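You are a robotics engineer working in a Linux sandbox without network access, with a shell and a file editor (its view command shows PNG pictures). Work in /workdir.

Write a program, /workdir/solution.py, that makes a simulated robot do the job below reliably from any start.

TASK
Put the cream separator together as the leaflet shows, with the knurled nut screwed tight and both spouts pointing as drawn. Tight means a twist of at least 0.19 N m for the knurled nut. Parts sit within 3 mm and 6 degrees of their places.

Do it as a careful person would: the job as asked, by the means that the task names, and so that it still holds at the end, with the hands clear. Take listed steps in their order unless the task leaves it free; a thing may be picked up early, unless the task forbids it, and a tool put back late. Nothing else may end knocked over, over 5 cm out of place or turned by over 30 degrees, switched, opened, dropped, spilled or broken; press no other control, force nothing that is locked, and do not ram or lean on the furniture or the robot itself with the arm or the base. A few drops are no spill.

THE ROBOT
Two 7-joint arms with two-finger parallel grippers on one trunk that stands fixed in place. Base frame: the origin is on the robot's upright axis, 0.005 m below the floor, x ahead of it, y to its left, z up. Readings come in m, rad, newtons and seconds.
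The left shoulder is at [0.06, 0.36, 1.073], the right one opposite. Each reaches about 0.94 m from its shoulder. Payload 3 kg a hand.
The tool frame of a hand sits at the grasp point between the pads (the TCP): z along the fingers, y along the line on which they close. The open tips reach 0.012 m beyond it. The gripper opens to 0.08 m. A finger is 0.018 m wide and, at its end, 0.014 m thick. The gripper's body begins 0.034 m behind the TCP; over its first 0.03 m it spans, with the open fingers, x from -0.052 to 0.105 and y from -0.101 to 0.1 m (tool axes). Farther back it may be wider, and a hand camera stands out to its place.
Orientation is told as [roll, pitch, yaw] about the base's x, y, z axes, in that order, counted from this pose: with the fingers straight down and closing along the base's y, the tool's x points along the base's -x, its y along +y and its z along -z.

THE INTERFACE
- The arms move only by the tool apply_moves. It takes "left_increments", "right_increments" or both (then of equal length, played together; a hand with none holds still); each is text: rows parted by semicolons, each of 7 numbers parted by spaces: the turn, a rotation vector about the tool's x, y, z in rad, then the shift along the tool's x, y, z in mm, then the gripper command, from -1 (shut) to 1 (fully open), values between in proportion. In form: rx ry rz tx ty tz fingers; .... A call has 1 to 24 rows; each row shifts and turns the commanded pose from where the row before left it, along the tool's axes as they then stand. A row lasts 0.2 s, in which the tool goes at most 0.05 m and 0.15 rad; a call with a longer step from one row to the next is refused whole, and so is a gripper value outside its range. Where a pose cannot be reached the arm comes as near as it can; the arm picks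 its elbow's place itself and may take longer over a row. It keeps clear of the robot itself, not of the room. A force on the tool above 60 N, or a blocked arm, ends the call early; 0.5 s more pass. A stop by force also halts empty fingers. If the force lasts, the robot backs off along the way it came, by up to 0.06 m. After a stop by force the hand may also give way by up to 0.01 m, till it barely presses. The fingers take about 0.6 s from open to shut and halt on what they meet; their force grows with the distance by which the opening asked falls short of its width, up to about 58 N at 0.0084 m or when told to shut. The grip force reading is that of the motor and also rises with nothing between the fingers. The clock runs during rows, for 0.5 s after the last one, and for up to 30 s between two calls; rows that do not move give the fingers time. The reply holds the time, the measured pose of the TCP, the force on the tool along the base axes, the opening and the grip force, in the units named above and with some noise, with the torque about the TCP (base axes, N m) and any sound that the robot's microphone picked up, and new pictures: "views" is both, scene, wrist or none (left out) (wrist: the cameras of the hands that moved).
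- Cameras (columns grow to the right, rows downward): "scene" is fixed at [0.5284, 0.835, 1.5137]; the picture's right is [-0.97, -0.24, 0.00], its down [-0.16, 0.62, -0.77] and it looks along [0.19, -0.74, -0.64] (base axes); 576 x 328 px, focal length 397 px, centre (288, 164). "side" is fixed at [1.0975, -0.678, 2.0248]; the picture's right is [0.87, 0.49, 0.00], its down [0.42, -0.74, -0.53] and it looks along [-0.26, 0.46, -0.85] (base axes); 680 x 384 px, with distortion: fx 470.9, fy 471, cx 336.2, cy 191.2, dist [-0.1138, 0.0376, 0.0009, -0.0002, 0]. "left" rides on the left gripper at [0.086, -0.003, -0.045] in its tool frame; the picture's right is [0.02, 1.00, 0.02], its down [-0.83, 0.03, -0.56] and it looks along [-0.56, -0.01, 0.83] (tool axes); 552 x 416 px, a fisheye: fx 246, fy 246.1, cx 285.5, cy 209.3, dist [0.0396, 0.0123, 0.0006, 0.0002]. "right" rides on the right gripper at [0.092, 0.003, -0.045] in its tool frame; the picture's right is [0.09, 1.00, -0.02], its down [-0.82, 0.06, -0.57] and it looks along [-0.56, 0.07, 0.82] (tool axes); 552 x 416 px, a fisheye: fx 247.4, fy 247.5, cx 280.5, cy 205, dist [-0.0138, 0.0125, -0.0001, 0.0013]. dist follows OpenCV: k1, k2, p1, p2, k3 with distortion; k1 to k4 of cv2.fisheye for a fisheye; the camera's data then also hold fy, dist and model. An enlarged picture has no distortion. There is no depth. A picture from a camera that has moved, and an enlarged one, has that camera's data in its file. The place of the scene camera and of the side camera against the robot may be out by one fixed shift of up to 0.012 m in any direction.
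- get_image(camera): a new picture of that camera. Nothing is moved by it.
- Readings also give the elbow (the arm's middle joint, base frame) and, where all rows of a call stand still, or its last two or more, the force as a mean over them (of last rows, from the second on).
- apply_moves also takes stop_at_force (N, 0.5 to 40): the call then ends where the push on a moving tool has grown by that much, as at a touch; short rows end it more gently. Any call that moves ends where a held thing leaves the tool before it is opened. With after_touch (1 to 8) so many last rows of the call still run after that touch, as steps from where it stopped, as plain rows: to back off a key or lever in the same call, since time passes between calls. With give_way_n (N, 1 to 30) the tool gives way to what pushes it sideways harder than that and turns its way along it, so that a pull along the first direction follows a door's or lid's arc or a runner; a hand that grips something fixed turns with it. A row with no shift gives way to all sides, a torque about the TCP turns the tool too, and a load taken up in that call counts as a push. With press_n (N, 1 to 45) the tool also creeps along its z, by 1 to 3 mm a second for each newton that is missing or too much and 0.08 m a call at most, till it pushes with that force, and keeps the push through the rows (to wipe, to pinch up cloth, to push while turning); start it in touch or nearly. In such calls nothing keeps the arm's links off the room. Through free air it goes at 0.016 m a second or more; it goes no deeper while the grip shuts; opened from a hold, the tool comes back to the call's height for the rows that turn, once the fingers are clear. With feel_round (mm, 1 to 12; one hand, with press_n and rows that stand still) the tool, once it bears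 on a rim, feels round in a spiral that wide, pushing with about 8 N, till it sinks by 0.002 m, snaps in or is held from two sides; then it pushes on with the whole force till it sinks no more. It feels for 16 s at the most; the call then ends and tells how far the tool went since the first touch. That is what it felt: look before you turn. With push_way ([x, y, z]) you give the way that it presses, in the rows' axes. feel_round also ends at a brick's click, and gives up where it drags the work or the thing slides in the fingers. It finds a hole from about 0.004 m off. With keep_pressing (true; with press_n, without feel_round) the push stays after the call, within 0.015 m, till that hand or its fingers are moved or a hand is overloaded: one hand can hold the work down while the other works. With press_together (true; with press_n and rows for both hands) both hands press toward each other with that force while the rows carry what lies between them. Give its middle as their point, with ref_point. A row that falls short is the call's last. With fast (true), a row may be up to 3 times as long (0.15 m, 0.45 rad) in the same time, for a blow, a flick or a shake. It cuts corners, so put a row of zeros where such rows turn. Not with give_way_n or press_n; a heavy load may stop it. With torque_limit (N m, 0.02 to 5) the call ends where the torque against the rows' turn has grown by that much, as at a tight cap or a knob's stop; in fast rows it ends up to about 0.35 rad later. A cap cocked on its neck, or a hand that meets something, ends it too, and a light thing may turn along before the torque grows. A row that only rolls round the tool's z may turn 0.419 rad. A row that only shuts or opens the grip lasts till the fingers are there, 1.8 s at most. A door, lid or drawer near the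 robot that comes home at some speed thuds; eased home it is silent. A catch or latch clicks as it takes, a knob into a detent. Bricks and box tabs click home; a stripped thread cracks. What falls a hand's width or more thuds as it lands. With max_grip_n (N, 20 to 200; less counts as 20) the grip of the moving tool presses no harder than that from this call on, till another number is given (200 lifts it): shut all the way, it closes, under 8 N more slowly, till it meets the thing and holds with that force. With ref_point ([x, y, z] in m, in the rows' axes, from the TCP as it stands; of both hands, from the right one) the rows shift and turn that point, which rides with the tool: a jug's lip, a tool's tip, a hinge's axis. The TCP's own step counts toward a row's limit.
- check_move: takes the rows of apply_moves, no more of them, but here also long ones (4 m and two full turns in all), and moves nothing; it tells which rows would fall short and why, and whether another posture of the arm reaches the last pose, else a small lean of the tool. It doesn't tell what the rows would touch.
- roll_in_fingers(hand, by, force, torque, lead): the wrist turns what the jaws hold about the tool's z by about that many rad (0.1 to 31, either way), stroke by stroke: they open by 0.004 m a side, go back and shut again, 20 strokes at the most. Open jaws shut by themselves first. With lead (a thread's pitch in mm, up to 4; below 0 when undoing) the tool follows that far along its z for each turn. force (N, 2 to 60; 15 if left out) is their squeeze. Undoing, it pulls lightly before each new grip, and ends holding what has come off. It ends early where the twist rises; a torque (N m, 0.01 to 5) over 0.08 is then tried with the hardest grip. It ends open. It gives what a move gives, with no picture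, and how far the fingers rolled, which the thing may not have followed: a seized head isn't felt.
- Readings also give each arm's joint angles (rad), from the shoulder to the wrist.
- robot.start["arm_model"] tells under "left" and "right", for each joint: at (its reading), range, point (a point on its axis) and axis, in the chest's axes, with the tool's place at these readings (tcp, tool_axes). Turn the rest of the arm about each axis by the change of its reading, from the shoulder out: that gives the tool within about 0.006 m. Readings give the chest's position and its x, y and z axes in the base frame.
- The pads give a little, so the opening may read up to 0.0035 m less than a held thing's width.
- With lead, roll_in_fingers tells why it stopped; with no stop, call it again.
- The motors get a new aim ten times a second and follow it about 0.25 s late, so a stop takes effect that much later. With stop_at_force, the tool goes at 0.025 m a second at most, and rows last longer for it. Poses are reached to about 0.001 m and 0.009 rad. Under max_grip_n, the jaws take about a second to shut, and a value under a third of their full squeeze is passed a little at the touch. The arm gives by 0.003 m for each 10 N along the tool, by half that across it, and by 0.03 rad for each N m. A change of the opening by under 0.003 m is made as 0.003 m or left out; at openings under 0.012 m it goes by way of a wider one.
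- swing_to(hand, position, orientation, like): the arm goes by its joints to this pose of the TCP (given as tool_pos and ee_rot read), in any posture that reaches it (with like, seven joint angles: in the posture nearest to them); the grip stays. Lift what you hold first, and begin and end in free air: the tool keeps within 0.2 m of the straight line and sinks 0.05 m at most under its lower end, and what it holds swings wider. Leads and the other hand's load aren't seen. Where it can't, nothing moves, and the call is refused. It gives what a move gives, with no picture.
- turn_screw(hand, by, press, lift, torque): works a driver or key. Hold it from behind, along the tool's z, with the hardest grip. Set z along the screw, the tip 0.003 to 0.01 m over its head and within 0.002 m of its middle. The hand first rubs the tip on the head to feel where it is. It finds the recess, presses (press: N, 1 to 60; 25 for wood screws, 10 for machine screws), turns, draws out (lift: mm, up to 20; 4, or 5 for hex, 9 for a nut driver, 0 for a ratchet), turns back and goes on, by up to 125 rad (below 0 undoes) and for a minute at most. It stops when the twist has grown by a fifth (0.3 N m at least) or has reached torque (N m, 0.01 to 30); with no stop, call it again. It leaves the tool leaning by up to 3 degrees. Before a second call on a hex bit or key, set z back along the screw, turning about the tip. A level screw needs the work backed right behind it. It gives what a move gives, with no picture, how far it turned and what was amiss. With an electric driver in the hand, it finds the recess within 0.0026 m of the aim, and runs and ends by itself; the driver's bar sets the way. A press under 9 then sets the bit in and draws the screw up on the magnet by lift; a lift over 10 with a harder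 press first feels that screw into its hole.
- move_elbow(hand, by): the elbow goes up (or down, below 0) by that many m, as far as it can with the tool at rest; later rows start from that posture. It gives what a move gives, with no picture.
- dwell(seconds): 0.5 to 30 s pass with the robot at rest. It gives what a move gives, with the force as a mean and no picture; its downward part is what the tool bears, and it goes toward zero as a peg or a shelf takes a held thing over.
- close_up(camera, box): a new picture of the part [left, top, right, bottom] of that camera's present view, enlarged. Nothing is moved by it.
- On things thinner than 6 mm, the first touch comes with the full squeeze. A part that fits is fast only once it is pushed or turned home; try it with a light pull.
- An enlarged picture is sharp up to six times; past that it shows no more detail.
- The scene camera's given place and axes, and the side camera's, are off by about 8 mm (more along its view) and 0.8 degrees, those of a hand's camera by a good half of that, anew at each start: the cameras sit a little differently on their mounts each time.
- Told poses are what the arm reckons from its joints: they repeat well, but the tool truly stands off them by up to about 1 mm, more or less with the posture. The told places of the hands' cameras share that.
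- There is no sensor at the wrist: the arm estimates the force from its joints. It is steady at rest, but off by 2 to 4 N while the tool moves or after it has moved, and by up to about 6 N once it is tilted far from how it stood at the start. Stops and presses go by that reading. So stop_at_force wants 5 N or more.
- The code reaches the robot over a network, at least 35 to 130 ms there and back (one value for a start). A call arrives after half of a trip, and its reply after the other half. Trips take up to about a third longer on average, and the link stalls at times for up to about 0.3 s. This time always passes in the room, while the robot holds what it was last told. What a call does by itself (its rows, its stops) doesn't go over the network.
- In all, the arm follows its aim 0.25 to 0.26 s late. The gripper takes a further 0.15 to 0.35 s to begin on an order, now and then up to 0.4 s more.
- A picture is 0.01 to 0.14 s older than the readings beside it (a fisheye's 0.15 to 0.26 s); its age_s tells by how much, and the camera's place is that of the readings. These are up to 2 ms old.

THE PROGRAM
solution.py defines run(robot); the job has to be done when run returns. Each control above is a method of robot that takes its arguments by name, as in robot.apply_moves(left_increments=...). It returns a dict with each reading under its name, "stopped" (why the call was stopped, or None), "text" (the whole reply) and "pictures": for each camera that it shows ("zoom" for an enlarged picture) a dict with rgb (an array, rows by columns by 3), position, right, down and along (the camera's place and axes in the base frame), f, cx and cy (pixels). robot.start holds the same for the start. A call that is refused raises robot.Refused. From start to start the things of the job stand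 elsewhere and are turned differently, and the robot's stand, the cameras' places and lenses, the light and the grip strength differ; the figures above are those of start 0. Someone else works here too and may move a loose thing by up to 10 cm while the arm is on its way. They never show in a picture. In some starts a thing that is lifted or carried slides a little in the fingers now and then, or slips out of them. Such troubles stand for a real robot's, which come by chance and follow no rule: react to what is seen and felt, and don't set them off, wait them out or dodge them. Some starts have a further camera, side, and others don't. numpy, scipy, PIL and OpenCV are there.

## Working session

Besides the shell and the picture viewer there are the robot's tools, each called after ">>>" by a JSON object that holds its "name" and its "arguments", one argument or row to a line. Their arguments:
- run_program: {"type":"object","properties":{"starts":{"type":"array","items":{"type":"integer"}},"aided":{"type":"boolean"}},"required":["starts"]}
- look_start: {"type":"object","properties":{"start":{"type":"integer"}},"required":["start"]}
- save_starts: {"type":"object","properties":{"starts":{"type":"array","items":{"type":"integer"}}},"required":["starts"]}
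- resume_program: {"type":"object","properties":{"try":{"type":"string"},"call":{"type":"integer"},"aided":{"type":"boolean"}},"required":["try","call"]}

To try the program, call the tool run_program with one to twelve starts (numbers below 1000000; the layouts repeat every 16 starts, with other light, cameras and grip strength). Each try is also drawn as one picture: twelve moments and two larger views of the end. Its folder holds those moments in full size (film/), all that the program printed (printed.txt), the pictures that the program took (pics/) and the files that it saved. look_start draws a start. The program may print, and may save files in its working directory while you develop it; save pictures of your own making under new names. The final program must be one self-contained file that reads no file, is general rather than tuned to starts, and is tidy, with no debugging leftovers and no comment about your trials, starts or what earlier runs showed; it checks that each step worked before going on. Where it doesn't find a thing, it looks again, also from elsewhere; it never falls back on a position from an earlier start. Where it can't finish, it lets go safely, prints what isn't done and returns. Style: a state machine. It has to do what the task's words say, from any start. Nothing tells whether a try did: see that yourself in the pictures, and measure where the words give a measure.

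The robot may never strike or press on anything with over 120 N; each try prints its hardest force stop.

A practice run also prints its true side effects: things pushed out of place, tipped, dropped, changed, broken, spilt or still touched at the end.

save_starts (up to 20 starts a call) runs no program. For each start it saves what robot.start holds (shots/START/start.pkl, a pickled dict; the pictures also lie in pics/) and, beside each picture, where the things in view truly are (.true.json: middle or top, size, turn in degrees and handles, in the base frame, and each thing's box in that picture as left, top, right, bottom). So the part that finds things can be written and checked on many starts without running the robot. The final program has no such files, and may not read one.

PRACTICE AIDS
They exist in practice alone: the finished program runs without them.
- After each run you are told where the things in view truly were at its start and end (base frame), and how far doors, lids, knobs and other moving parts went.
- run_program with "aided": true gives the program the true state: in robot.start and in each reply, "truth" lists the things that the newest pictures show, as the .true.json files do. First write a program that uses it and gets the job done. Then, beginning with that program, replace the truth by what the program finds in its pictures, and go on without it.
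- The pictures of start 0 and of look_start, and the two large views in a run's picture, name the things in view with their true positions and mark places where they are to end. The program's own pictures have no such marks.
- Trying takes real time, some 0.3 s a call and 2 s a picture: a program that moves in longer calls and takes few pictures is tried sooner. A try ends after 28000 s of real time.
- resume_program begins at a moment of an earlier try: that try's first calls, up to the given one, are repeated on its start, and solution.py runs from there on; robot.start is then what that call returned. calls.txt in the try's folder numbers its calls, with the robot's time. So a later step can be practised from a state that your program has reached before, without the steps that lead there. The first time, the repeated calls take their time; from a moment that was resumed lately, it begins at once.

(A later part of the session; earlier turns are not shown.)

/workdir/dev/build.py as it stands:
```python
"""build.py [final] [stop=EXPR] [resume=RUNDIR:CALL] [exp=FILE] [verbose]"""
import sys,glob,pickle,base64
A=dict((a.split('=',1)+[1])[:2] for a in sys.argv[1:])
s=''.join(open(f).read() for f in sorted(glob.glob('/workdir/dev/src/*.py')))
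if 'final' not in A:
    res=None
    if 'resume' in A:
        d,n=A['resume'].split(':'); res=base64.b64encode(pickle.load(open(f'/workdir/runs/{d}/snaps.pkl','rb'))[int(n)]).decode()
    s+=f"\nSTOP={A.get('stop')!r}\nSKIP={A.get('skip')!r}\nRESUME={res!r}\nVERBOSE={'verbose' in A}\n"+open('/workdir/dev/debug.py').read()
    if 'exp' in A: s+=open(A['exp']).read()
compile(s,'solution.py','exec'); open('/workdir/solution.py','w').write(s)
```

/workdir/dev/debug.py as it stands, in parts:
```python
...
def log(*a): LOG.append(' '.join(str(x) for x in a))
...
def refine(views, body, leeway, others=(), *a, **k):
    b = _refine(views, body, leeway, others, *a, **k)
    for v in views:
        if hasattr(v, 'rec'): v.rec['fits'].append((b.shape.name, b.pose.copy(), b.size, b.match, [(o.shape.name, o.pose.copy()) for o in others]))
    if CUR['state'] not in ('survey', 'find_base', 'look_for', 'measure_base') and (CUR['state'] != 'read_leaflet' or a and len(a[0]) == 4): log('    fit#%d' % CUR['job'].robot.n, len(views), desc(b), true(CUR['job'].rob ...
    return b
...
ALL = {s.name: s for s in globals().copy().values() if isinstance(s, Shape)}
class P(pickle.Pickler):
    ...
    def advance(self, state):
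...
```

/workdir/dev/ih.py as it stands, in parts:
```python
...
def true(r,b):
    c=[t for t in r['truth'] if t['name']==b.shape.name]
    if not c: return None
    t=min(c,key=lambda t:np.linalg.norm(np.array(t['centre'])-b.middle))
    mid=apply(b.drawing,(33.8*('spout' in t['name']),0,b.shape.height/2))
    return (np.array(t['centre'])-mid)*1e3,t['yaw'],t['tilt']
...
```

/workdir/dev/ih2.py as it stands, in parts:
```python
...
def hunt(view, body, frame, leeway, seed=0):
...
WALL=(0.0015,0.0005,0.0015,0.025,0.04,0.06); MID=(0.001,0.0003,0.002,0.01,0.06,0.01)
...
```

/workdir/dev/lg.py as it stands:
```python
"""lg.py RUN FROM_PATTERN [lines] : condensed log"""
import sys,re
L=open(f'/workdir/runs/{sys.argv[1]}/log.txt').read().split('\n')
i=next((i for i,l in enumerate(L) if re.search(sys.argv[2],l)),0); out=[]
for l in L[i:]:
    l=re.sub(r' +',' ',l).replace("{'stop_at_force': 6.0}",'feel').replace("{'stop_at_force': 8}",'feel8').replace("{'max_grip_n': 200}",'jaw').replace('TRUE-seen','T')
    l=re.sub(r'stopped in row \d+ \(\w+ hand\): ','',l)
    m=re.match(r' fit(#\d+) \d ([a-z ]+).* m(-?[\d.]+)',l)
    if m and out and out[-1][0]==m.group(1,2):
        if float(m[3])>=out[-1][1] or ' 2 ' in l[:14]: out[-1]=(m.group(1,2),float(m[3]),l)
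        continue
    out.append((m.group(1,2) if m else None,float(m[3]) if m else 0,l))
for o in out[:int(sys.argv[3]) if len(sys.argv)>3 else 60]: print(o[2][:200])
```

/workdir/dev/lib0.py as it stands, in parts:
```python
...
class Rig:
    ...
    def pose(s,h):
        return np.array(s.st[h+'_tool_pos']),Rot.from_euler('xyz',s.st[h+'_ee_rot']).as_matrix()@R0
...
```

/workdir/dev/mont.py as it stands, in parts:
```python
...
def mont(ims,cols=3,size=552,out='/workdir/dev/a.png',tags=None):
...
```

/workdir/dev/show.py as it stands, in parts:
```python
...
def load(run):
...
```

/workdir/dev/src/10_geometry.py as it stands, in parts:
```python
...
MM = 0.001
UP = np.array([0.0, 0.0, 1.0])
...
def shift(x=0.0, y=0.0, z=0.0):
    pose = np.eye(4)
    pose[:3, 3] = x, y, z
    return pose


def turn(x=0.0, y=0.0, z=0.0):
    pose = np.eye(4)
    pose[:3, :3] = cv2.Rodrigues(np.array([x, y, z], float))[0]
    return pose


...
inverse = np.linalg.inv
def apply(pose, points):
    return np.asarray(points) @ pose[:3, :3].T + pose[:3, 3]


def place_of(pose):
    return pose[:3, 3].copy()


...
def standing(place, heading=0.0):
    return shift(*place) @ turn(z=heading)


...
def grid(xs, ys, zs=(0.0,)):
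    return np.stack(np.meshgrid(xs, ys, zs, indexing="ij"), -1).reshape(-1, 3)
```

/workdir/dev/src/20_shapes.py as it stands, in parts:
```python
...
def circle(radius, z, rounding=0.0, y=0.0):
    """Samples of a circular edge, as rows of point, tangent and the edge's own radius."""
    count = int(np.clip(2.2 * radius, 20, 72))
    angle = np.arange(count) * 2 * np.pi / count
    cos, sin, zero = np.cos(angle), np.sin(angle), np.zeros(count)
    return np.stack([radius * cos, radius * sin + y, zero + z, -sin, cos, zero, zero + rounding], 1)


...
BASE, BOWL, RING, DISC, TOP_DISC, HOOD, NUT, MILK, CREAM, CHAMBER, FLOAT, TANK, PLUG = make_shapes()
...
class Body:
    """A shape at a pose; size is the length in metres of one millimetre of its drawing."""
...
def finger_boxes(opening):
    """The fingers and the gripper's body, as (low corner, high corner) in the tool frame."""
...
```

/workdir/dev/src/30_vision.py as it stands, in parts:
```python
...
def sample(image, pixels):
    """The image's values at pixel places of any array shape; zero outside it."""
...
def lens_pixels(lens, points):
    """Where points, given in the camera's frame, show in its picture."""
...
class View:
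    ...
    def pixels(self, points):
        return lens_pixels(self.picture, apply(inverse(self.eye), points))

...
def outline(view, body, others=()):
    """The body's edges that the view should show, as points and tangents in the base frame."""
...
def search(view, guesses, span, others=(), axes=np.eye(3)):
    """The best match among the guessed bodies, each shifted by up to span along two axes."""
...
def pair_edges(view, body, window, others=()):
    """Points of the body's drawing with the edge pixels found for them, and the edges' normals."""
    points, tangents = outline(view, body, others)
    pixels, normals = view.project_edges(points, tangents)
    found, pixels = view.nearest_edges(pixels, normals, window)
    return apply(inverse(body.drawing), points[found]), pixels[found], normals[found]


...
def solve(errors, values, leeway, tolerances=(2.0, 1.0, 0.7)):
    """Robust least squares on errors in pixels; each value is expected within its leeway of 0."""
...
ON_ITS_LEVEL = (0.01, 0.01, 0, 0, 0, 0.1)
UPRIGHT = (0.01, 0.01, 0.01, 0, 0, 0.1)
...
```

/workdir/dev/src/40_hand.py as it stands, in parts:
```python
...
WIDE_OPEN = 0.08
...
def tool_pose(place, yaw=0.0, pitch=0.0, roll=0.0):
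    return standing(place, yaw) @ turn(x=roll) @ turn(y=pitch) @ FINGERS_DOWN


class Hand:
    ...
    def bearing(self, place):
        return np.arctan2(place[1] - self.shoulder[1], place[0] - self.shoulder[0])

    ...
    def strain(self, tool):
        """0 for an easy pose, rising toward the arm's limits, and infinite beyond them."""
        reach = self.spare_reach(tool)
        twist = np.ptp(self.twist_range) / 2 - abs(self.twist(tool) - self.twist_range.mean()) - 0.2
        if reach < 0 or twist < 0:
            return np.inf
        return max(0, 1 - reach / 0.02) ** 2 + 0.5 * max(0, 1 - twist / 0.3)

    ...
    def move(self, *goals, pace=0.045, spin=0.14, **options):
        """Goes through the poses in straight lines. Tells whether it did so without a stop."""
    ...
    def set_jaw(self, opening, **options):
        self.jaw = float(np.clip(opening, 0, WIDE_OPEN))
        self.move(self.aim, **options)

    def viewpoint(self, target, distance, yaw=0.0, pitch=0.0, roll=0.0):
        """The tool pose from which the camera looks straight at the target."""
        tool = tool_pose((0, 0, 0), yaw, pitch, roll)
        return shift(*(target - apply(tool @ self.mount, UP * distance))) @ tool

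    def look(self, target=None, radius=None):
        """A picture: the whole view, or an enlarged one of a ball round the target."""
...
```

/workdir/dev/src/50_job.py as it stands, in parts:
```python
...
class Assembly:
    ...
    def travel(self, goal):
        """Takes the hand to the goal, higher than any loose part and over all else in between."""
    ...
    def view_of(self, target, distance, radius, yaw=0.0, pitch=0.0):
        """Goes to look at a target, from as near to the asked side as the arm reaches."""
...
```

```bash
cd /workdir/runs && for s in 0 1 5 7; do grep -E "true scale|cal |heading|drawn" 021_start$s/log.txt | uniq; done
```

```text
true scale 0.997 table 0.745
    cal [-3.4 -1.  -5.5] [ 5.9 -5.6 -1. ] [725.1  -2.8 744. ] s 0.9910 err 0.63
    cal [-3.4 -0.5 -5.7] [ 5.4 -5.5 -1.2] [725.1  -2.7 745.2] s 0.9882 err 0.66
    heading -1.7
    drawn [np.float64(119.9), np.float64(-120.1), np.float64(90.0)]
    cal [-2.3  1.8  4.4] [ 3.4 -1.6  1.2] [725.4  -3.1 745.8] s 0.9884 err 0.65
    cal [-2.3  1.9  4.2] [ 3.3 -1.6  1.1] [725.5  -3.1 746. ] s 0.9887 err 0.65
    heading -1.7
true scale 1.050 table 0.748
    cal [0.3 0.4 1.1] [ 5.  -2.7 -0. ] [744.8  18.4 748.7] s 1.0517 err 0.59
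    cal [0.3 0.5 1. ] [ 4.9 -2.6  0. ] [744.8  18.4 748.8] s 1.0515 err 0.60
    heading -2.2
    drawn [np.float64(120.2), np.float64(-119.9), np.float64(90.0)]
    cal [ 0.4 -2.6 -0.6] [-3.  -1.2 -2.8] [745.   16.9 749.2] s 1.0515 err 0.63
    cal [ 0.4 -2.9 -0.3] [-2.9 -1.2 -2.9] [745.   16.9 748.8] s 1.0515 err 0.63
    heading -2.2
true scale 0.923 table 0.749
    cal [0.2 0.9 2.4] [2.3 1.5 2.9] [ 680.8 -192.9  749.5] s 0.9274 err 0.61
    cal [0.2 0.5 2.2] [2.2 1.3 3.3] [ 680.8 -192.9  748.7] s 0.9304 err 0.64
    heading -14.9
    drawn [np.float64(120.1), np.float64(-119.9), np.float64(90.0)]
    cal [ 2.8 -1.2 -4.6] [ 9.9 -0.4  0.2] [ 680.9 -191.2  749.9] s 0.9302 err 0.74
    cal [ 2.8 -2.  -3.7] [ 9.7 -0.3  0.1] [ 680.9 -191.2  748.7] s 0.9302 err 0.71
    heading -14.9
true scale 0.983 table 0.737
    cal [ 4.4 -3.6 -1.9] [ 4.7  7.4 -1. ] [ 734.  -119.6  736.2] s 0.9825 err 0.83
    cal [ 4.3 -3.3 -1.7] [ 4.6  7.5 -0.9] [ 734.  -119.6  736.8] s 0.9799 err 0.84
    heading -13.6
    drawn [np.float64(120.0), np.float64(-120.0), np.float64(90.0)]
    cal [1.5 0.9 9.8] [10.7 -1.8 -0. ] [ 734.3 -119.5  738.9] s 0.9801 err 0.72
    cal [ 1.6 -0.  10.9] [10.9 -1.7 -0.3] [ 734.2 -119.5  737.3] s 0.9803 err 0.71
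    heading -13.6
```

```bash
cd /workdir/dev && python3 - <<'E'
from ih2 import *
ims=[]
for r in load('021_start7'):
    if r['n'] in (145,193):
        v=view_of(r); b=Body(ALL[r['part'][0]],v.tool@r['held'],r['size'])
        f=hunt(v,b,v.tool,WALL)[0]
        print(r['side'],[t for t in r['truth'] if t['name']==b.shape.name], place_of(f.pose), place_of(b.pose), place_of(v.eye))
        print(v.eye[:3,:3].T@true(r,f)[0], v.eye[:3,:3].T@(f.middle-place_of(v.eye))*1e3)
        im=cv2.resize(v.picture['rgb'][...,::-1],None,fx=3,fy=3,interpolation=cv2.INTER_CUBIC)
        im=(255*(im/255.)**0.6).astype(np.uint8)
        P=v.pixels(outline(v,f)[0])
        for p in P: cv2.circle(im,tuple(int((x*3+1)*16) for x in p),20,(0,0,255),-1,cv2.LINE_AA,4)
        c=(np.median(P,0)*3).astype(int); x=np.clip(c[0]-450,0,im.shape[1]-900); y=np.clip(c[1]-450,0,im.shape[0]-800)
        ims.append(im[y:y+800,x:x+900][::-1,::-1])
cv2.imwrite('a.png',np.hstack(ims))
E
python3 lg.py 021_start7 "choose milk" 22
```

```text
right [{'name': 'milk spout', 'centre': [0.723, -0.09, 0.931], 'size': [0.18, 0.113, 0.051], 'yaw': 113.0, 'tilt': 1, 'foot_top_z': [0.904, 0.959]}] [ 0.7 -0.1  0.9] [ 0.7 -0.1  0.9] [ 0.8 -0.2  1. ]
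[ 2.7  1.3 -1.9] [ 49.3  36.9 109.3]
right [{'name': 'cream spout', 'centre': [0.712, -0.146, 0.927], 'size': [0.18, 0.113, 0.035], 'yaw': -133.0, 'tilt': 2, 'foot_top_z': [0.906, 0.947]}] [ 0.7 -0.1  0.9] [ 0.7 -0.1  0.9] [ 0.8 -0.1  1. ]
[ 1.7  0.2 -3.8] [48.3 45.7 98.3]
@132 t216 r212 choose milk spout right
 grip right yaw 135 lean 0.00 reach 0.022 room 0.098
@132 t216 r213 approach milk spout right
 fit#134 1 milk spout [ 796. -467.7 736.3] h108.8 t0.0 m0.65 T [-0.6 -1. 0.3] yaw 112.0 tilt 0 z [0.737, 0.788]
 fit#136 2 milk spout [ 796.3 -467.9 736.9] h106.4 t0.0 m0.57 T [-0.9 -0.9 -0.4] yaw 112.0 tilt 0 z [0.737, 0.788]
@136 t222 r219 take milk spout right
 #141 feel8 [ 837.2 -436.4 789.9] F [1.1, -0.6, 2.0] Tz 0.01 o 0.0247 0.0 
 #142 jaw [ 837.4 -436.4 790. ] F [1.2, -0.5, 2.2] Tz 0.0 o 0.0068 44.6 
@143 t231 r225 carry milk spout right
@144 t235 r230 line_up milk spout right
 fit#145 1 milk spout [ 734.7 -120.4 903.8] h112.9 t1.2 m0.64 T [ 0.9 -0.6 1.7] yaw 113.0 tilt 1 z [0.904, 0.959]
 in hand: shift [1.3 0.6 0.8] turn [-1.1 0.4 -6.7]
@145 t235 r232 lower milk spout right
 #150 feel [778.1 -91.9 854.5] F [-1.5, 0.6, 3.9] Tz -0.13 o 0.0068 45.2 
@150 t244 r240 let_go milk spout right
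 #151 jaw [777.6 -92.2 853. ] F [0.8, 1.0, 1.3] Tz -0.07 o 0.0119 0.1 
@152 t247 r242 check milk spout right
 fit#154 1 milk spout [ 734.2 -119.9 801.5] h107.6 t0.2 m0.70 T [-0. 0.1 0.1] yaw 106.0 tilt 0 z [0.802, 0.853]
@154 t249 r245 choose cream spout right
 grip left yaw -142 lean 0.00 reach 0.013 room 0.023
@154 t249 r245 approach cream spout right
 fit#157 1 cream spout [870. 229.4 737.4] h84.3 t0.0 m0.76 T [-0.5 0.6 -0.1] yaw 84.0 tilt 0 z [0.737, 0.772]
```

View /workdir/dev/a.png

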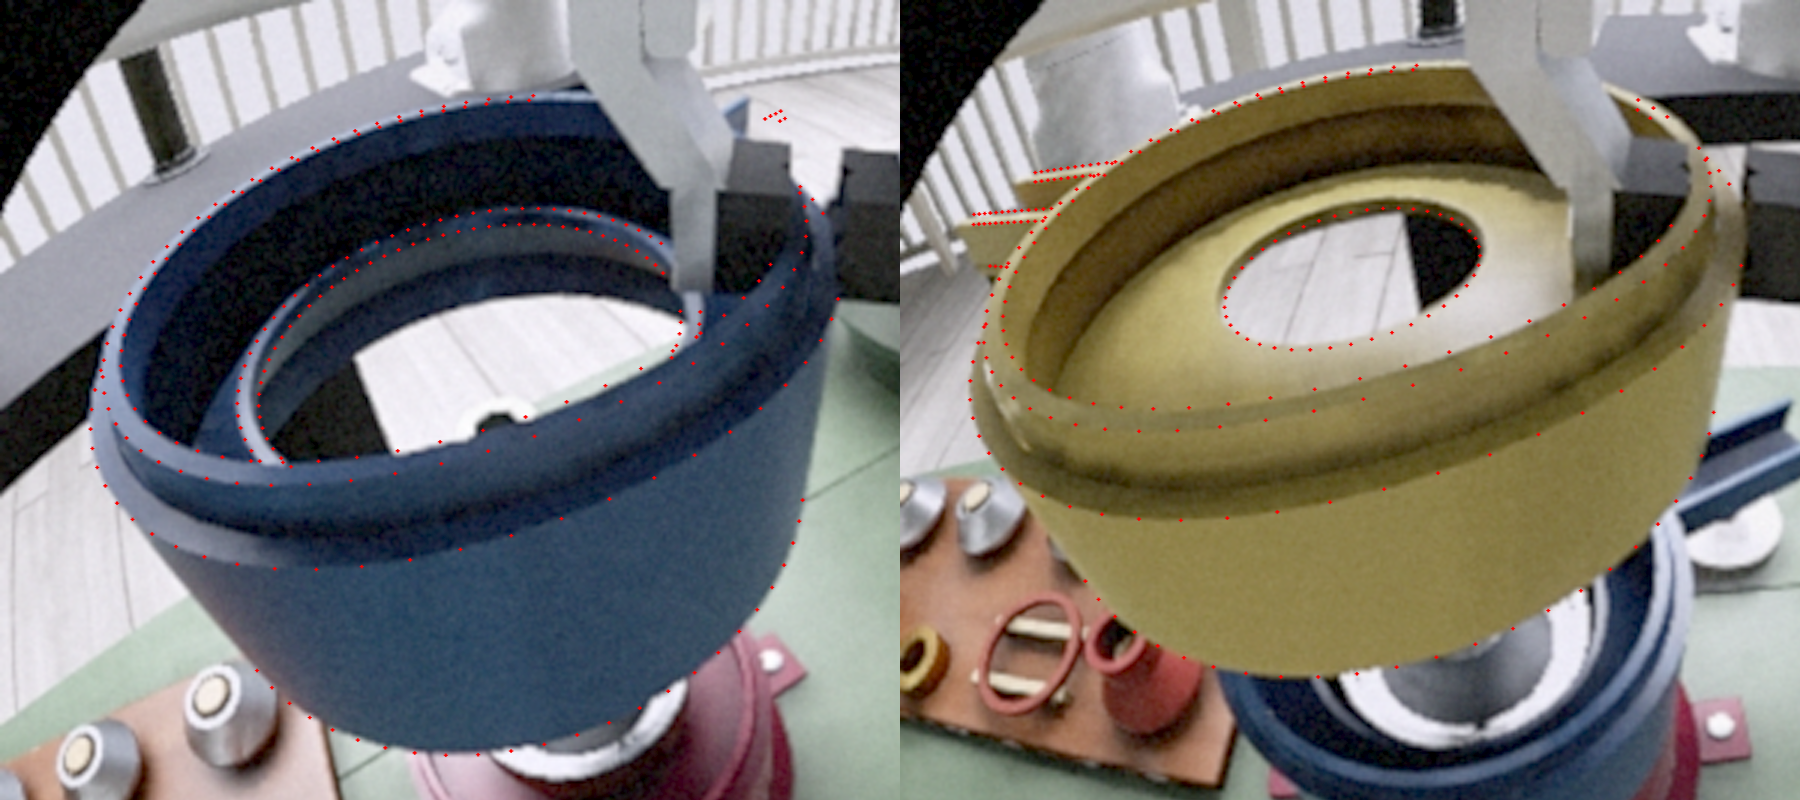

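```bash
cd /workdir/dev && python3 - <<'E'
from ih2 import *
for run,ns in (('021_start7',(145,193,166)),('021_start0',(126,102))):
  for r in load(run):
    if r['n'] in ns:
        v=view_of(r); print(run,r['n'],r['side'],{k:r['picture'][k] for k in ('f','fy','cx','cy','dist')}, r['picture'].get('age_s'))
        for t in r['truth']:
            if t['name'] not in ALL or t['name']==r['part'][0] or 'spout' in t['name']: continue
            sh=ALL[t['name']]; b=Body(sh,standing(np.array(t['centre'])-UP*sh.height/2*r['size'],np.radians(t.get('yaw',0))),r['size'])
            f=refine([v],search(v,[b],0.008),ON_ITS_LEVEL)
            if f.match>0.45: print('   ',t['name'],v.pixels(b.middle)-(r['picture']['cx'],r['picture']['cy']),v.pixels(f.middle)-v.pixels(b.middle),round(f.match,2))
E
```

```text
021_start7 145 right {'f': 251.9, 'fy': 252.0, 'cx': 292.6, 'cy': 220.5, 'dist': array([-0.,  0.,  0.,  0.])} 0.187
    rubber ring [ 220.7 -113.5] [-1.2  1. ] 0.5
    cone disc [186.1 -40.5] [-1.   0.5] 0.69
    cone disc [229.7 -59.6] [-0.9  0.4] 0.66
    cone disc [265.6 -76.4] [-1.1 -0.4] 0.76
    top disc [181.3 -94.4] [-1.9  0.6] 0.53
    float chamber [-119.3  -11.8] [1.2 0.3] 0.6
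    milk tank [-59.6  96.3] [-0.2  1.2] 0.47
021_start7 166 left {'f': 251.4, 'fy': 251.4, 'cx': 282.8, 'cy': 213.0, 'dist': array([ 0., -0.,  0.,  0.])} 0.188
    rubber ring [-40.5  93.8] [-0.9  0.2] 0.46
    cone disc [-73.8  40.3] [-0.3  0.7] 0.47
    cone disc [-90.4  77.2] [0.5 0.2] 0.52
    cone disc [-101.8  104.4] [ 0.7 -0.6] 0.52
    float [  -3.7 -163.5] [0.2 0.7] 0.76
    tap plug [-83. 146.] [-0.4 -0.6] 0.46
    knurled nut [-50.9 120.7] [-0.1 -0.8] 0.46
021_start7 193 right {'f': 251.9, 'fy': 252.0, 'cx': 292.6, 'cy': 220.5, 'dist': array([-0.,  0.,  0.,  0.])} 0.191
    rubber ring [217.5 -22.1] [-1.8  0.1] 0.51
    cone disc [231.9  26. ] [-0.3 -0.9] 0.49
    cone disc [257.   26.8] [-0.6 -1.1] 0.6
    float chamber [-150.5  -95.9] [1.5 1.9] 0.68
    milk tank [-145.3   50. ] [0.2 1.6] 0.53
    knurled nut [253.8 -25.8] [-1.6 -0.6] 0.63
021_start0 102 left {'f': 246.0, 'fy': 246.1, 'cx': 285.5, 'cy': 209.3, 'dist': array([0., 0., 0., 0.])} 0.183
    rubber ring [-51.3  83.7] [0.1 0.3] 0.5
    cone disc [-82.3  43.2] [1.  0.7] 0.64
    cone disc [-92.9  71.7] [0.9 0.3] 0.55
    cone disc [-100.6   93.6] [0.8 0.1] 0.57
    cone disc [-106.3  110.3] [0.6 0.6] 0.5
    top disc [-36.4  64. ] [0.7 0.2] 0.64
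    bowl hood [78.1 57.6] [-0.4 -0.1] 0.48
    knurled nut [-60.8 105.5] [ 0.7 -0. ] 0.6
021_start0 126 right {'f': 247.4, 'fy': 247.5, 'cx': 280.5, 'cy': 205.0, 'dist': array([-0.,  0., -0.,  0.])} 0.241
    rubber ring [97.  67.8] [-1.2 -0.4] 0.49
    cone disc [32.1 78.8] [-0.7 -0.2] 0.52
    cone disc [63.8 93.9] [-0.5  0.2] 0.47
    top disc [69.6 55.1] [-0.9  0. ] 0.46
    bowl hood [117.9 -64.5] [-0.9  0.6] 0.68
    float chamber [ -54.8 -202.6] [0.8 2.2] 0.7
    knurled nut [125.2  79.5] [-0.7 -0.1] 0.5
```

```bash
cd /workdir/dev && cat > x4.py <<'E'
def experiment(job, spy):
    state=job.find_base
    while state.__name__!='survey':
        if state.__name__=='read_leaflet': job.drawn={PLUG:0}; state=job.measure_base
        name=state.__name__; state=job.advance(state)
        if name=='measure_base':
            hand=job.hand; base=job.built[0]; CUR['state']='offaxis'
            target=apply(base.drawing,UP*55); hand.jaw=WIDE_OPEN
            for dx,dy in ((0,0),(0.1,0),(-0.1,0),(0,-0.09)):
                tool=hand.viewpoint(target,0.2,hand.bearing(target),-0.15)
                tool=shift(*((tool@hand.mount)[:3,:3]@(-dx,-dy,0)))@tool
                if hand.strain(tool)==np.inf: continue
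                job.travel(tool); hand.look(target,0.08)
                if dx==0.1: hand.look()
            CUR['state']='fingers'
            job.travel(tool_pose((0.6,0.25*hand.outward,job.table+0.2),0,-0.5))
            for o in (0.08,0.02):
                hand.set_jaw(o); hand.move(hand.aim); log('opening',hand.opening)
                for s in (-1,1): hand.look(apply(hand.pose,(0,s*(o/2+0.008),-0.005)),0.03)
E
python3 build.py exp=x4.py
```

```text
(no output)
```

>>> {"name": "run_program", "arguments": {
  "starts": [0,1,5,7],
  "aided": true
}}

```text
start 0: the program ran to its end; ended at 112 s after 72 calls; force stops 0; side effects: none; picture: runs/022_start0/film.png
truly, at the start (base frame, m): bowl bottom middle [0.596, 0.047, 0.782], turned -91.0 degrees; rubber ring middle [0.678, -0.29, 0.766]; cone disc middle [0.615, -0.208, 0.772], turned -163.0 degrees; cone disc middle [0.607, -0.282, 0.772], turned -16.0 degrees; cone disc middle [0.599, -0.357, 0.772], turned -140.0 degrees; cone disc middle [0.591, -0.431, 0.772], turned -45.0 degrees; top disc middle [0.686, -0.216, 0.778], turned -99.0 degrees; bowl hood middle [0.84, -0.152, 0.77], turned -92.0 degrees; milk spout middle [0.634, 0.315, 0.771], turned -94.0 degrees; cream spout middle [0.887, -0.294, 0.763], turned 75.0 degrees; float chamber middle [0.856, 0.061, 0.768], turned -142.0 degrees; float middle [0.578, 0.174, 0.76], turned -109.0 degrees; milk tank middle [0.849, 0.412, 0.784], turned -86.0 degrees; tap plug middle [0.648, -0.453, 0.796], turned -130.0 degrees; knurled nut middle [0.677, -0.378, 0.761], turned 103.0 degrees; drying board middle [0.639, -0.323, 0.763], turned -96.0 degrees
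truly, at the end (base frame, m): bowl bottom middle [0.596, 0.047, 0.782], turned -91.0 degrees; rubber ring middle [0.678, -0.29, 0.766]; cone disc middle [0.615, -0.208, 0.772], turned -163.0 degrees; cone disc middle [0.607, -0.282, 0.772], turned -16.0 degrees; cone disc middle [0.599, -0.357, 0.772], turned -140.0 degrees; cone disc middle [0.591, -0.431, 0.772], turned -45.0 degrees; top disc middle [0.686, -0.216, 0.778], turned -99.0 degrees; bowl hood middle [0.84, -0.152, 0.77], turned -92.0 degrees; milk spout middle [0.634, 0.315, 0.771], turned -94.0 degrees; cream spout middle [0.887, -0.294, 0.763], turned 75.0 degrees; float chamber middle [0.856, 0.061, 0.768], turned -142.0 degrees; float middle [0.578, 0.174, 0.76], turned -109.0 degrees; milk tank middle [0.849, 0.412, 0.784], turned -86.0 degrees; tap plug middle [0.648, -0.453, 0.796], turned -130.0 degrees; knurled nut middle [0.677, -0.378, 0.761], turned 103.0 degrees
done 0, real 83 s

start 1: the program ran to its end; ended at 121 s after 72 calls; force stops 0; side effects: none; picture: runs/022_start1/film.png
truly, at the start (base frame, m): bowl bottom middle [0.602, 0.013, 0.787], turned -122.0 degrees; rubber ring middle [0.695, -0.195, 0.77]; cone disc middle [0.608, -0.133, 0.777], turned 74.0 degrees; cone disc middle [0.622, -0.211, 0.777], turned -114.0 degrees; cone disc middle [0.636, -0.288, 0.777], turned -59.0 degrees; cone disc middle [0.65, -0.366, 0.777], turned 59.0 degrees; top disc middle [0.682, -0.12, 0.783], turned -108.0 degrees; bowl hood middle [0.892, -0.082, 0.775], turned -118.0 degrees; milk spout middle [0.838, 0.407, 0.776], turned -124.0 degrees; cream spout middle [0.884, -0.233, 0.767], turned 90.0 degrees; float chamber middle [0.851, 0.121, 0.772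], turned -118.0 degrees; float middle [0.613, 0.094, 0.764], turned -50.0 degrees; milk tank middle [0.653, 0.322, 0.789], turned -128.0 degrees; tap plug middle [0.724, -0.352, 0.802], turned 161.0 degrees; knurled nut middle [0.691, -0.289, 0.765], turned 69.0 degrees; drying board middle [0.666, -0.243, 0.768], turned -80.0 degrees
truly, at the end (base frame, m): bowl bottom middle [0.602, 0.013, 0.787], turned -122.0 degrees; rubber ring middle [0.695, -0.195, 0.77]; cone disc middle [0.608, -0.133, 0.777], turned 74.0 degrees; cone disc middle [0.622, -0.211, 0.777], turned -114.0 degrees; cone disc middle [0.636, -0.288, 0.777], turned -59.0 degrees; cone disc middle [0.65, -0.366, 0.777], turned 59.0 degrees; top disc middle [0.682, -0.12, 0.783], turned -108.0 degrees; bowl hood middle [0.892, -0.082, 0.775], turned -118.0 degrees; milk spout middle [0.838, 0.407, 0.776], turned -124.0 degrees; cream spout middle [0.884, -0.233, 0.767], turned 90.0 degrees; float chamber middle [0.851, 0.121, 0.772], turned -118.0 degrees; float middle [0.613, 0.094, 0.764], turned -50.0 degrees; milk tank middle [0.653, 0.322, 0.789], turned -128.0 degrees; tap plug middle [0.724, -0.352, 0.802], turned 161.0 degrees; knurled nut middle [0.691, -0.289, 0.765], turned 69.0 degrees
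done 0, real 87 s

start 5: the program ran to its end; ended at 117 s after 70 calls; force stops 0; side effects: none; picture: runs/022_start5/film.png
truly, at the start (base frame, m): bowl bottom middle [0.751, -0.285, 0.783], turned -137.0 degrees; rubber ring middle [0.551, -0.433, 0.768]; cone disc middle [0.496, -0.358, 0.774], turned -102.0 degrees; cone disc middle [0.489, -0.427, 0.774], turned -109.0 degrees; cone disc middle [0.482, -0.496, 0.774], turned -102.0 degrees; cone disc middle [0.475, -0.565, 0.774], turned 77.0 degrees; top disc middle [0.562, -0.364, 0.78], turned -168.0 degrees; bowl hood middle [0.592, -0.056, 0.772], turned -100.0 degrees; milk spout middle [0.66, 0.17, 0.773], turned -125.0 degrees; cream spout middle [0.781, -0.479, 0.766], turned 54.0 degrees; float chamber middle [0.844, 0.001, 0.77], turned -124.0 degrees; float middle [0.695, -0.008, 0.763], turned -90.0 degrees; milk tank middle [0.843, 0.18, 0.785], turned -91.0 degrees; tap plug middle [0.568, -0.562, 0.796], turned 147.0 degrees; knurled nut middle [0.54, -0.514, 0.764], turned -92.0 degrees; drying board middle [0.519, -0.465, 0.766], turned -96.0 degrees
truly, at the end (base frame, m): bowl bottom middle [0.751, -0.285, 0.783], turned -137.0 degrees; rubber ring middle [0.551, -0.433, 0.768]; cone disc middle [0.496, -0.358, 0.774], turned -102.0 degrees; cone disc middle [0.489, -0.427, 0.774], turned -109.0 degrees; cone disc middle [0.482, -0.496, 0.774], turned -102.0 degrees; cone disc middle [0.475, -0.565, 0.774], turned 77.0 degrees; top disc middle [0.562, -0.364, 0.78], turned -168.0 degrees; bowl hood middle [0.592, -0.056, 0.772], turned -100.0 degrees; milk spout middle [0.66, 0.17, 0.773], turned -125.0 degrees; cream spout middle [0.781, -0.479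, 0.766], turned 54.0 degrees; float chamber middle [0.844, 0.001, 0.77], turned -124.0 degrees; float middle [0.695, -0.008, 0.763], turned -90.0 degrees; milk tank middle [0.843, 0.18, 0.785], turned -91.0 degrees; tap plug middle [0.568, -0.562, 0.796], turned 147.0 degrees; knurled nut middle [0.54, -0.514, 0.764], turned -92.0 degrees; drying board middle [0.519, -0.465, 0.766], turned -96.0 degrees
done 0, real 83 s

start 7: the program ran to its end; ended at 115 s after 70 calls; force stops 0; side effects: none; picture: runs/022_start7/film.png
truly, at the start (base frame, m): bowl bottom middle [0.856, -0.279, 0.773], turned -91.0 degrees; rubber ring middle [0.641, -0.308, 0.757]; cone disc middle [0.606, -0.215, 0.763], turned 157.0 degrees; cone disc middle [0.576, -0.282, 0.763], turned -141.0 degrees; cone disc middle [0.546, -0.35, 0.763], turned -33.0 degrees; cone disc middle [0.516, -0.417, 0.763], turned -132.0 degrees; top disc middle [0.671, -0.244, 0.77], turned -66.0 degrees; bowl hood middle [0.606, -0.052, 0.762], turned -117.0 degrees; milk spout middle [0.783, -0.438, 0.762], turned 112.0 degrees; cream spout middle [0.873, 0.263, 0.755], turned 84.0 degrees; float chamber middle [0.865, 0.061, 0.76], turned -121.0 degrees; float middle [0.669, -0.008, 0.752], turned -122.0 degrees; milk tank middle [0.699, 0.189, 0.775], turned -105.0 degrees; tap plug middle [0.57, -0.43, 0.787], turned -61.0 degrees; knurled nut middle [0.621, -0.386, 0.753], turned 113.0 degrees; drying board middle [0.593, -0.331, 0.755], turned -114.0 degrees
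truly, at the end (base frame, m): bowl bottom middle [0.856, -0.279, 0.773], turned -91.0 degrees; rubber ring middle [0.641, -0.308, 0.757]; cone disc middle [0.606, -0.215, 0.763], turned 157.0 degrees; cone disc middle [0.576, -0.282, 0.763], turned -141.0 degrees; cone disc middle [0.546, -0.35, 0.763], turned -33.0 degrees; cone disc middle [0.516, -0.417, 0.763], turned -132.0 degrees; top disc middle [0.671, -0.244, 0.77], turned -66.0 degrees; bowl hood middle [0.606, -0.052, 0.762], turned -117.0 degrees; milk spout middle [0.783, -0.438, 0.762], turned 112.0 degrees; cream spout middle [0.873, 0.263, 0.755], turned 84.0 degrees; float chamber middle [0.865, 0.061, 0.76], turned -121.0 degrees; float middle [0.669, -0.008, 0.752], turned -122.0 degrees; milk tank middle [0.699, 0.189, 0.775], turned -105.0 degrees; tap plug middle [0.57, -0.43, 0.787], turned -61.0 degrees; knurled nut middle [0.621, -0.386, 0.753], turned 113.0 degrees
done 0, real 82 s
```

```bash
cd /workdir/dev && grep opening ../runs/022_start0/log.txt; python3 - <<'E'
from ih2 import *
np.set_printoptions(precision=2)
ims=[];tags=[]
for s in (0,1,5,7):
    V=load('022_start%d'%s)
    for i,r in enumerate(V):
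        if r['state']=='offaxis' and r['picture'].get('model')=='fisheye':
            v=view_of(r); z=view_of(V[i-1]); h,w=z.picture['rgb'].shape[:2]
            X=np.dstack([*((np.indices((h,w))[::-1]-np.array([z.picture['cx']-.5,z.picture['cy']-.5])[:,None,None])/z.picture['f']),np.ones((h,w))])
            W=sample(v.picture['rgb'].astype(np.float32),v.pixels(apply(z.eye,X)))
            a=cv2.GaussianBlur(z.picture['rgb'].astype(np.float32).mean(2),(0,0),1.5); b=W.mean(2)
            cc,M=cv2.findTransformECC(a,b,np.eye(2,3,dtype=np.float32),cv2.MOTION_AFFINE)
            c=np.array([w/2,h/2,1]); print(s,r['side'],(w,h),round(z.picture['f']),'cc %.3f'%cc,'shift px',M@c-c[:2],'scale %',(np.diag(M)-1)*100)
        if r['state']=='fingers' and s in(0,7) and r['side']=='right':
            v=view_of(r); im=v.picture['rgb'][...,::-1].copy(); im=(255*(im/255.)**0.7).astype(np.uint8)
            for low,high in finger_boxes(v.opening)[1::3]:
                for p in v.pixels(apply(v.tool,grid(*zip(low,high)))): cv2.circle(im,tuple(int(x*16) for x in p),30,(0,0,255),-1,cv2.LINE_AA,4)
            ims.append(im[::-1,::-1].copy()); tags.append('%d %.0f'%(s,r['picture']['f']))
mont(ims,4,450,tags=tags)
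E
```

```text
opening 0.0798
opening 0.0198
opening 0.0798
opening 0.0205
0 right (552, 552) 562 cc 0.976 shift px [-0.13 -0.59] scale % [-0.19  0.23]
0 left (552, 552) 592 cc 0.981 shift px [ 0.35 -0.16] scale % [0.32 0.09]
1 right (552, 552) 561 cc 0.976 shift px [ 0.51 -0.14] scale % [ 0.2  -0.03]
1 left (552, 552) 565 cc 0.977 shift px [-0.12 -0.47] scale % [0.22 0.03]
5 right (552, 552) 589 cc 0.986 shift px [ 0.01 -0.23] scale % [0.12 0.1 ]
5 left (552, 552) 625 cc 0.982 shift px [-0.5 -0.3] scale % [0.27 0.06]
7 right (552, 552) 557 cc 0.969 shift px [ 0.32 -0.09] scale % [0.13 0.16]
7 left (552, 552) 579 cc 0.974 shift px [-0.27 -0.61] scale % [ 0.22 -0.12]
```

View /workdir/dev/a.png

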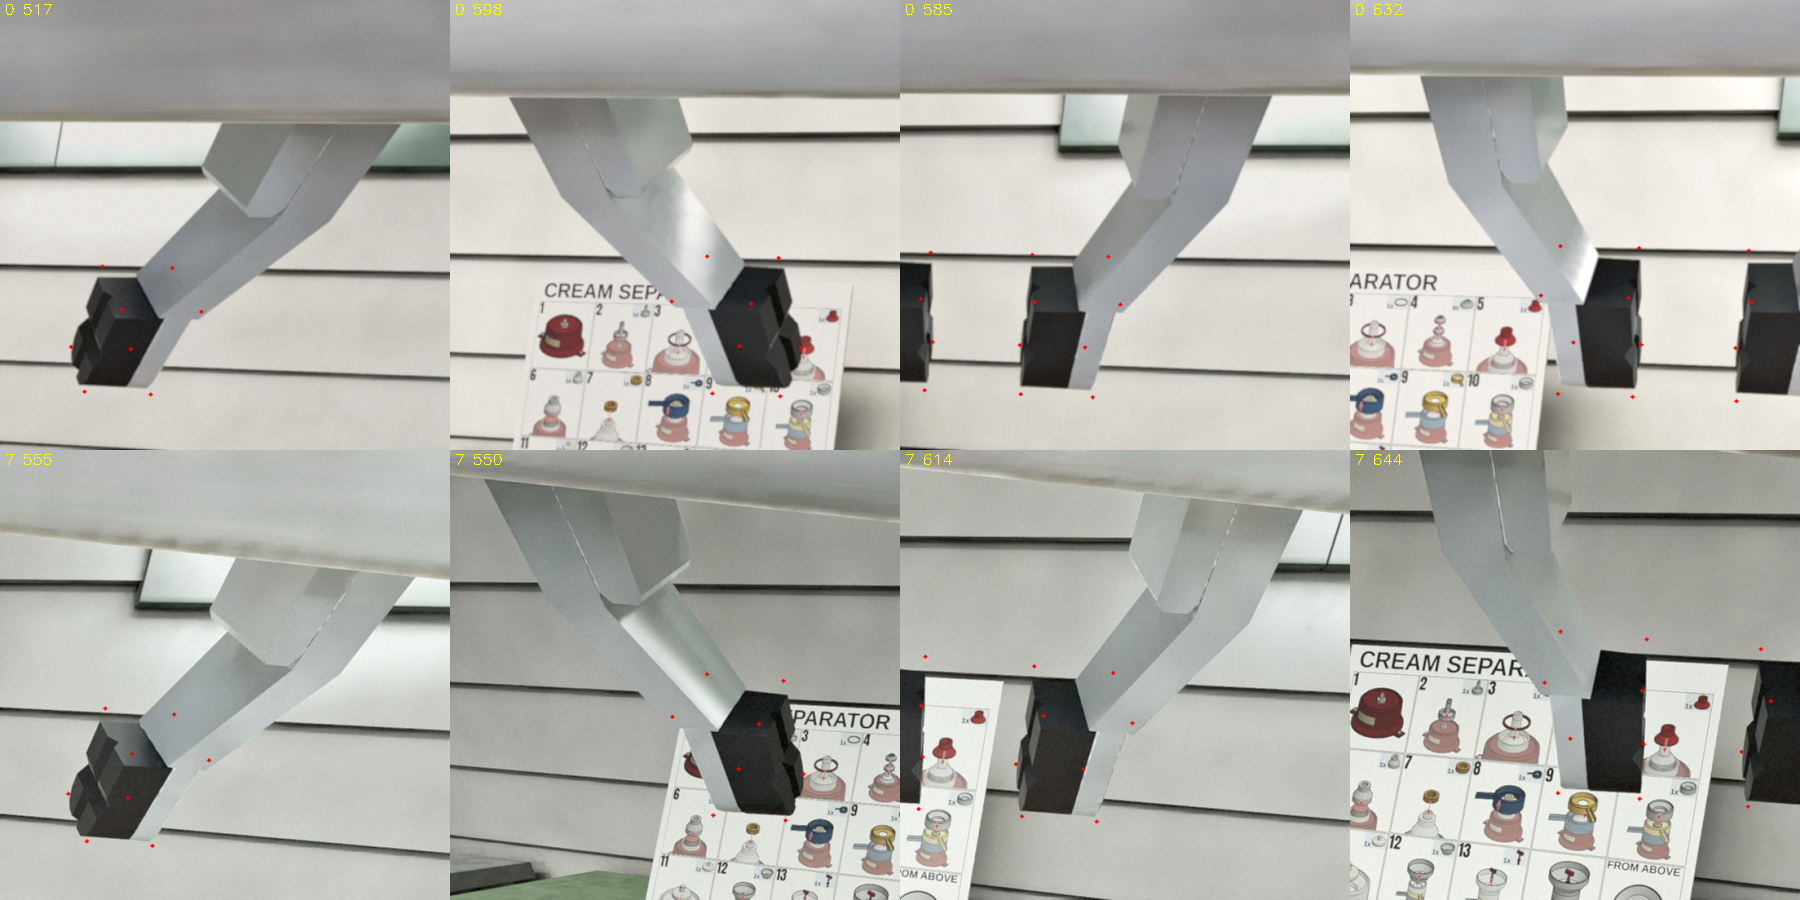

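```bash
cd /workdir/dev && cat > cal3.py <<'E'
from ih2 import *
np.set_printoptions(precision=2)
TRUE={0:(.997,.745),1:(1.05,.748),5:(.923,.749),7:(.983,.737)}
DATA={}
for s in TRUE:
    V=load('022_start%d'%s)
    for side in ('right','left'):
        R=[r for r in V if r['side']==side]
        told=R[0]['mount']; cal=R[-1]['mount']; base=Body(BASE,R[-1]['built'][0][1],R[-1]['size'])
        out={}
        for r in R:
            if r['state'] in('measure_base','offaxis','fingers') and r['picture'].get('model')!='fisheye':
                v=view_of(dict(r,mount=cal))
                if r['state']!='fingers':
                    b=refine([v],search(v,[base],0.004),UPRIGHT); v.pairs=pair_edges(v,b,2)
                out.setdefault(r['state'],[]).append(v)
        DATA[s,side]=(told,cal,base,out)
def mis(v,eye,body,pairs,k):
    p,px,n=pairs; q=apply(inverse(eye)@body.drawing,p)
    return ((lens_pixels(v.picture,q*(1+k,1+k,1))-px)*n).sum(1)
if __name__=='__main__':
  for (s,side),(told,cal,base,out) in DATA.items():
    print(s,side,TRUE[s],'touch z %.1f'%(base.pose[2,3]*1e3))
    for name,views,lz,lf in (('old',out['measure_base'],0,0),('off',out['measure_base']+out['offaxis'],0,0),('offZ',out['measure_base']+out['offaxis'],0.01,0),('offZF',out['measure_base']+out['offaxis'],0.01,0.02)):
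        def model(x): return told@shift(*x[:3])@turn(*x[3:6]),Body(BASE,shift(*x[6:9])@base.pose,base.size*(1+x[9]))
        def errors(x):
            m,b=model(x); return np.concatenate([mis(v,v.tool@m,b,v.pairs,x[10]) for v in views])
        x=solve(errors,np.zeros(11),[.002]*3+[.004]*3+[.01,.01,lz,.05,lf],(50,10,3,3,2)); m,b=model(x)
        print('   %-6s'%name,x[:3]*1e3,x[3:6]*1e3,place_of(b.pose)*1e3,'s %.4f f %.4f err %.2f'%(b.size*1e3,x[10],np.median(abs(errors(x)))))
E
python3 cal3.py
```

```text
0 right (0.997, 0.745) touch z 745.3
   old    [-3.4  -0.61 -6.4 ] [ 4.74 -5.28 -3.62] [724.96  -2.89 745.31] s 0.9898 f 0.0000 err 0.64
   off    [-3.37 -0.35 -8.45] [ 4.83 -5.43 -4.9 ] [724.97  -2.97 745.31] s 0.9972 f 0.0000 err 0.66
   offZ   [-3.4  -1.07 -7.71] [ 4.83 -5.43 -4.83] [724.96  -2.98 744.12] s 0.9980 f 0.0000 err 0.57
   offZF  [-3.41 -1.18 -6.56] [ 4.56 -5.44 -4.83] [724.96  -2.98 744.04] s 0.9992 f -0.0067 err 0.58
0 left (0.997, 0.745) touch z 746.0
   old    [-2.45  2.18  3.18] [ 3.08 -0.44  0.6 ] [725.54  -3.15 745.98] s 0.9928 f 0.0000 err 0.65
   off    [-2.44  2.56  1.65] [ 3.85 -0.69  4.01] [725.55  -3.13 745.98] s 0.9986 f 0.0000 err 0.65
   offZ   [-2.42  1.77  2.5 ] [ 3.95 -0.66  4.07] [725.54  -3.14 744.65] s 0.9994 f 0.0000 err 0.59
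   offZF  [-2.41  1.68  3.39] [ 3.74 -0.71  4.1 ] [725.54  -3.14 744.56] s 1.0003 f -0.0051 err 0.58
1 right (1.05, 0.748) touch z 748.5
   old    [0.37 0.22 1.34] [ 4.68 -3.53 -1.06] [744.89  18.19 748.46] s 1.0501 f 0.0000 err 0.65
   off    [0.32 0.31 0.77] [ 4.88 -3.39 -1.35] [744.89  18.22 748.46] s 1.0524 f 0.0000 err 0.60
   offZ   [0.33 0.52 0.52] [ 4.79 -3.36 -1.34] [744.89  18.22 748.84] s 1.0522 f 0.0000 err 0.61
   offZF  [0.31 0.44 1.31] [ 4.62 -3.33 -1.34] [744.89  18.22 748.77] s 1.0531 f -0.0048 err 0.61
1 left (1.05, 0.748) touch z 748.9
   old    [ 0.51 -2.79 -0.06] [-2.46 -1.09 -4.95] [745.03  17.05 748.86] s 1.0506 f 0.0000 err 0.57
   off    [ 0.45 -2.71 -0.39] [-2.31 -0.88 -5.5 ] [745.04  17.06 748.86] s 1.0520 f 0.0000 err 0.59
   offZ   [ 0.45 -2.75 -0.36] [-2.31 -0.88 -5.5 ] [745.04  17.06 748.81] s 1.0520 f 0.0000 err 0.59
   offZF  [ 0.45 -2.81  0.3 ] [-2.42 -0.88 -5.49] [745.04  17.05 748.74] s 1.0529 f -0.0040 err 0.58
5 right (0.923, 0.749) touch z 748.5
   old    [0.08 0.16 3.18] [2.   2.1  4.78] [ 680.75 -192.81  748.48] s 0.9281 f 0.0000 err 0.60
   off    [-0.08  0.13  3.65] [2.1  2.91 2.78] [ 680.76 -192.85  748.48] s 0.9261 f 0.0000 err 0.58
   offZ   [-0.02  0.69  3.1 ] [2.15 2.86 2.76] [ 680.77 -192.85  749.4 ] s 0.9254 f 0.0000 err 0.55
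   offZF  [-0.02  0.66  3.56] [2.05 2.89 2.76] [ 680.77 -192.85  749.38] s 0.9257 f -0.0027 err 0.55
5 left (0.923, 0.749) touch z 748.8
   old    [ 2.58 -1.5  -1.97] [11.56  1.22 -0.53] [ 681.2  -191.01  748.81] s 0.9230 f 0.0000 err 0.53
   off    [ 2.5  -1.48 -2.76] [11.33  1.55  0.93] [ 681.25 -191.    748.81] s 0.9259 f 0.0000 err 0.53
   offZ   [ 2.48 -1.83 -2.34] [11.35  1.54  0.93] [ 681.23 -191.    748.26] s 0.9259 f 0.0000 err 0.52
   offZF  [ 2.48 -1.91 -1.37] [11.2   1.58  0.94] [ 681.23 -191.    748.18] s 0.9270 f -0.0057 err 0.52
7 right (0.983, 0.737) touch z 736.7
   old    [ 4.24 -3.25 -2.27] [5.1  7.74 2.04] [ 734.05 -119.61  736.68] s 0.9820 f 0.0000 err 0.95
   off    [ 3.99 -3.04 -3.2 ] [ 5.59  9.11 -1.61] [ 734.05 -119.69  736.68] s 0.9851 f 0.0000 err 0.78
   offZ   [ 4.02 -3.31 -2.91] [ 5.62  9.1  -1.64] [ 734.05 -119.69  736.22] s 0.9854 f 0.0000 err 0.77
   offZF  [ 4.01 -3.41 -1.99] [ 5.41  9.23 -1.66] [ 734.05 -119.68  736.15] s 0.9862 f -0.0053 err 0.77
7 left (0.983, 0.737) touch z 736.9
   old    [ 2.34 -0.08 10.46] [10.47 -3.86 -0.68] [ 734.26 -119.48  736.86] s 0.9843 f 0.0000 err 0.56
   off    [2.21 0.02 9.92] [10.7  -3.26 -2.35] [ 734.27 -119.49  736.86] s 0.9863 f 0.0000 err 0.56
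   offZ   [ 2.24 -0.27 10.27] [10.73 -3.25 -2.35] [ 734.26 -119.49  736.38] s 0.9864 f 0.0000 err 0.55
   offZF  [ 2.25 -0.36 11.04] [10.55 -3.27 -2.35] [ 734.26 -119.48  736.3 ] s 0.9873 f -0.0046 err 0.54
```

```bash
cd /workdir/dev && cat > cal4.py <<'E'
from cal3 import *
M={}
for key,(told,cal,base,out) in DATA.items():
    views=out['measure_base']+out['offaxis']
    def model(x): return told@shift(*x[:3])@turn(*x[3:6]),Body(BASE,shift(*x[6:9])@base.pose,base.size*(1+x[9]))
    def errors(x):
        m,b=model(x); return np.concatenate([mis(v,v.tool@m,b,v.pairs,0) for v in views])
    x=solve(errors,np.zeros(10),[.002]*3+[.004]*3+[.01,.01,.0001,.05],(50,10,3,3,2)); M[key]=x
    for v in out['fingers']: v.eye=v.tool@model(x)[0]
if __name__=='__main__':
    rows=[]
    for X in (8.5,-8.5):
        row=[]
        for key in ((0,'right'),(7,'left')):
            for i,v in enumerate(DATA[key][3]['fingers']):
                if i%2: continue
                s=(-1,1)[i%2]; zz,yy=np.mgrid[-35:15:0.1,-5:40:0.1]
                P=np.dstack([0*zz+X*MM,s*(yy*MM+v.opening/2),zz*MM])
                im=sample(v.picture['rgb'],v.pixels(apply(v.tool,P)))[...,::-1]; im=(255*(im/255.)**0.7).astype(np.uint8).copy()
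                for a in range(0,500,50):
                    for b in range(0,450,50): cv2.circle(im,(b,a),1,(0,0,255),-1)
                cv2.circle(im,(50,350),3,(0,255,0),-1); row.append(im)
        rows.append(np.hstack(row))
    cv2.imwrite('a.png',np.vstack(rows))
E
python3 cal4.py
```

```text
(no output)
```

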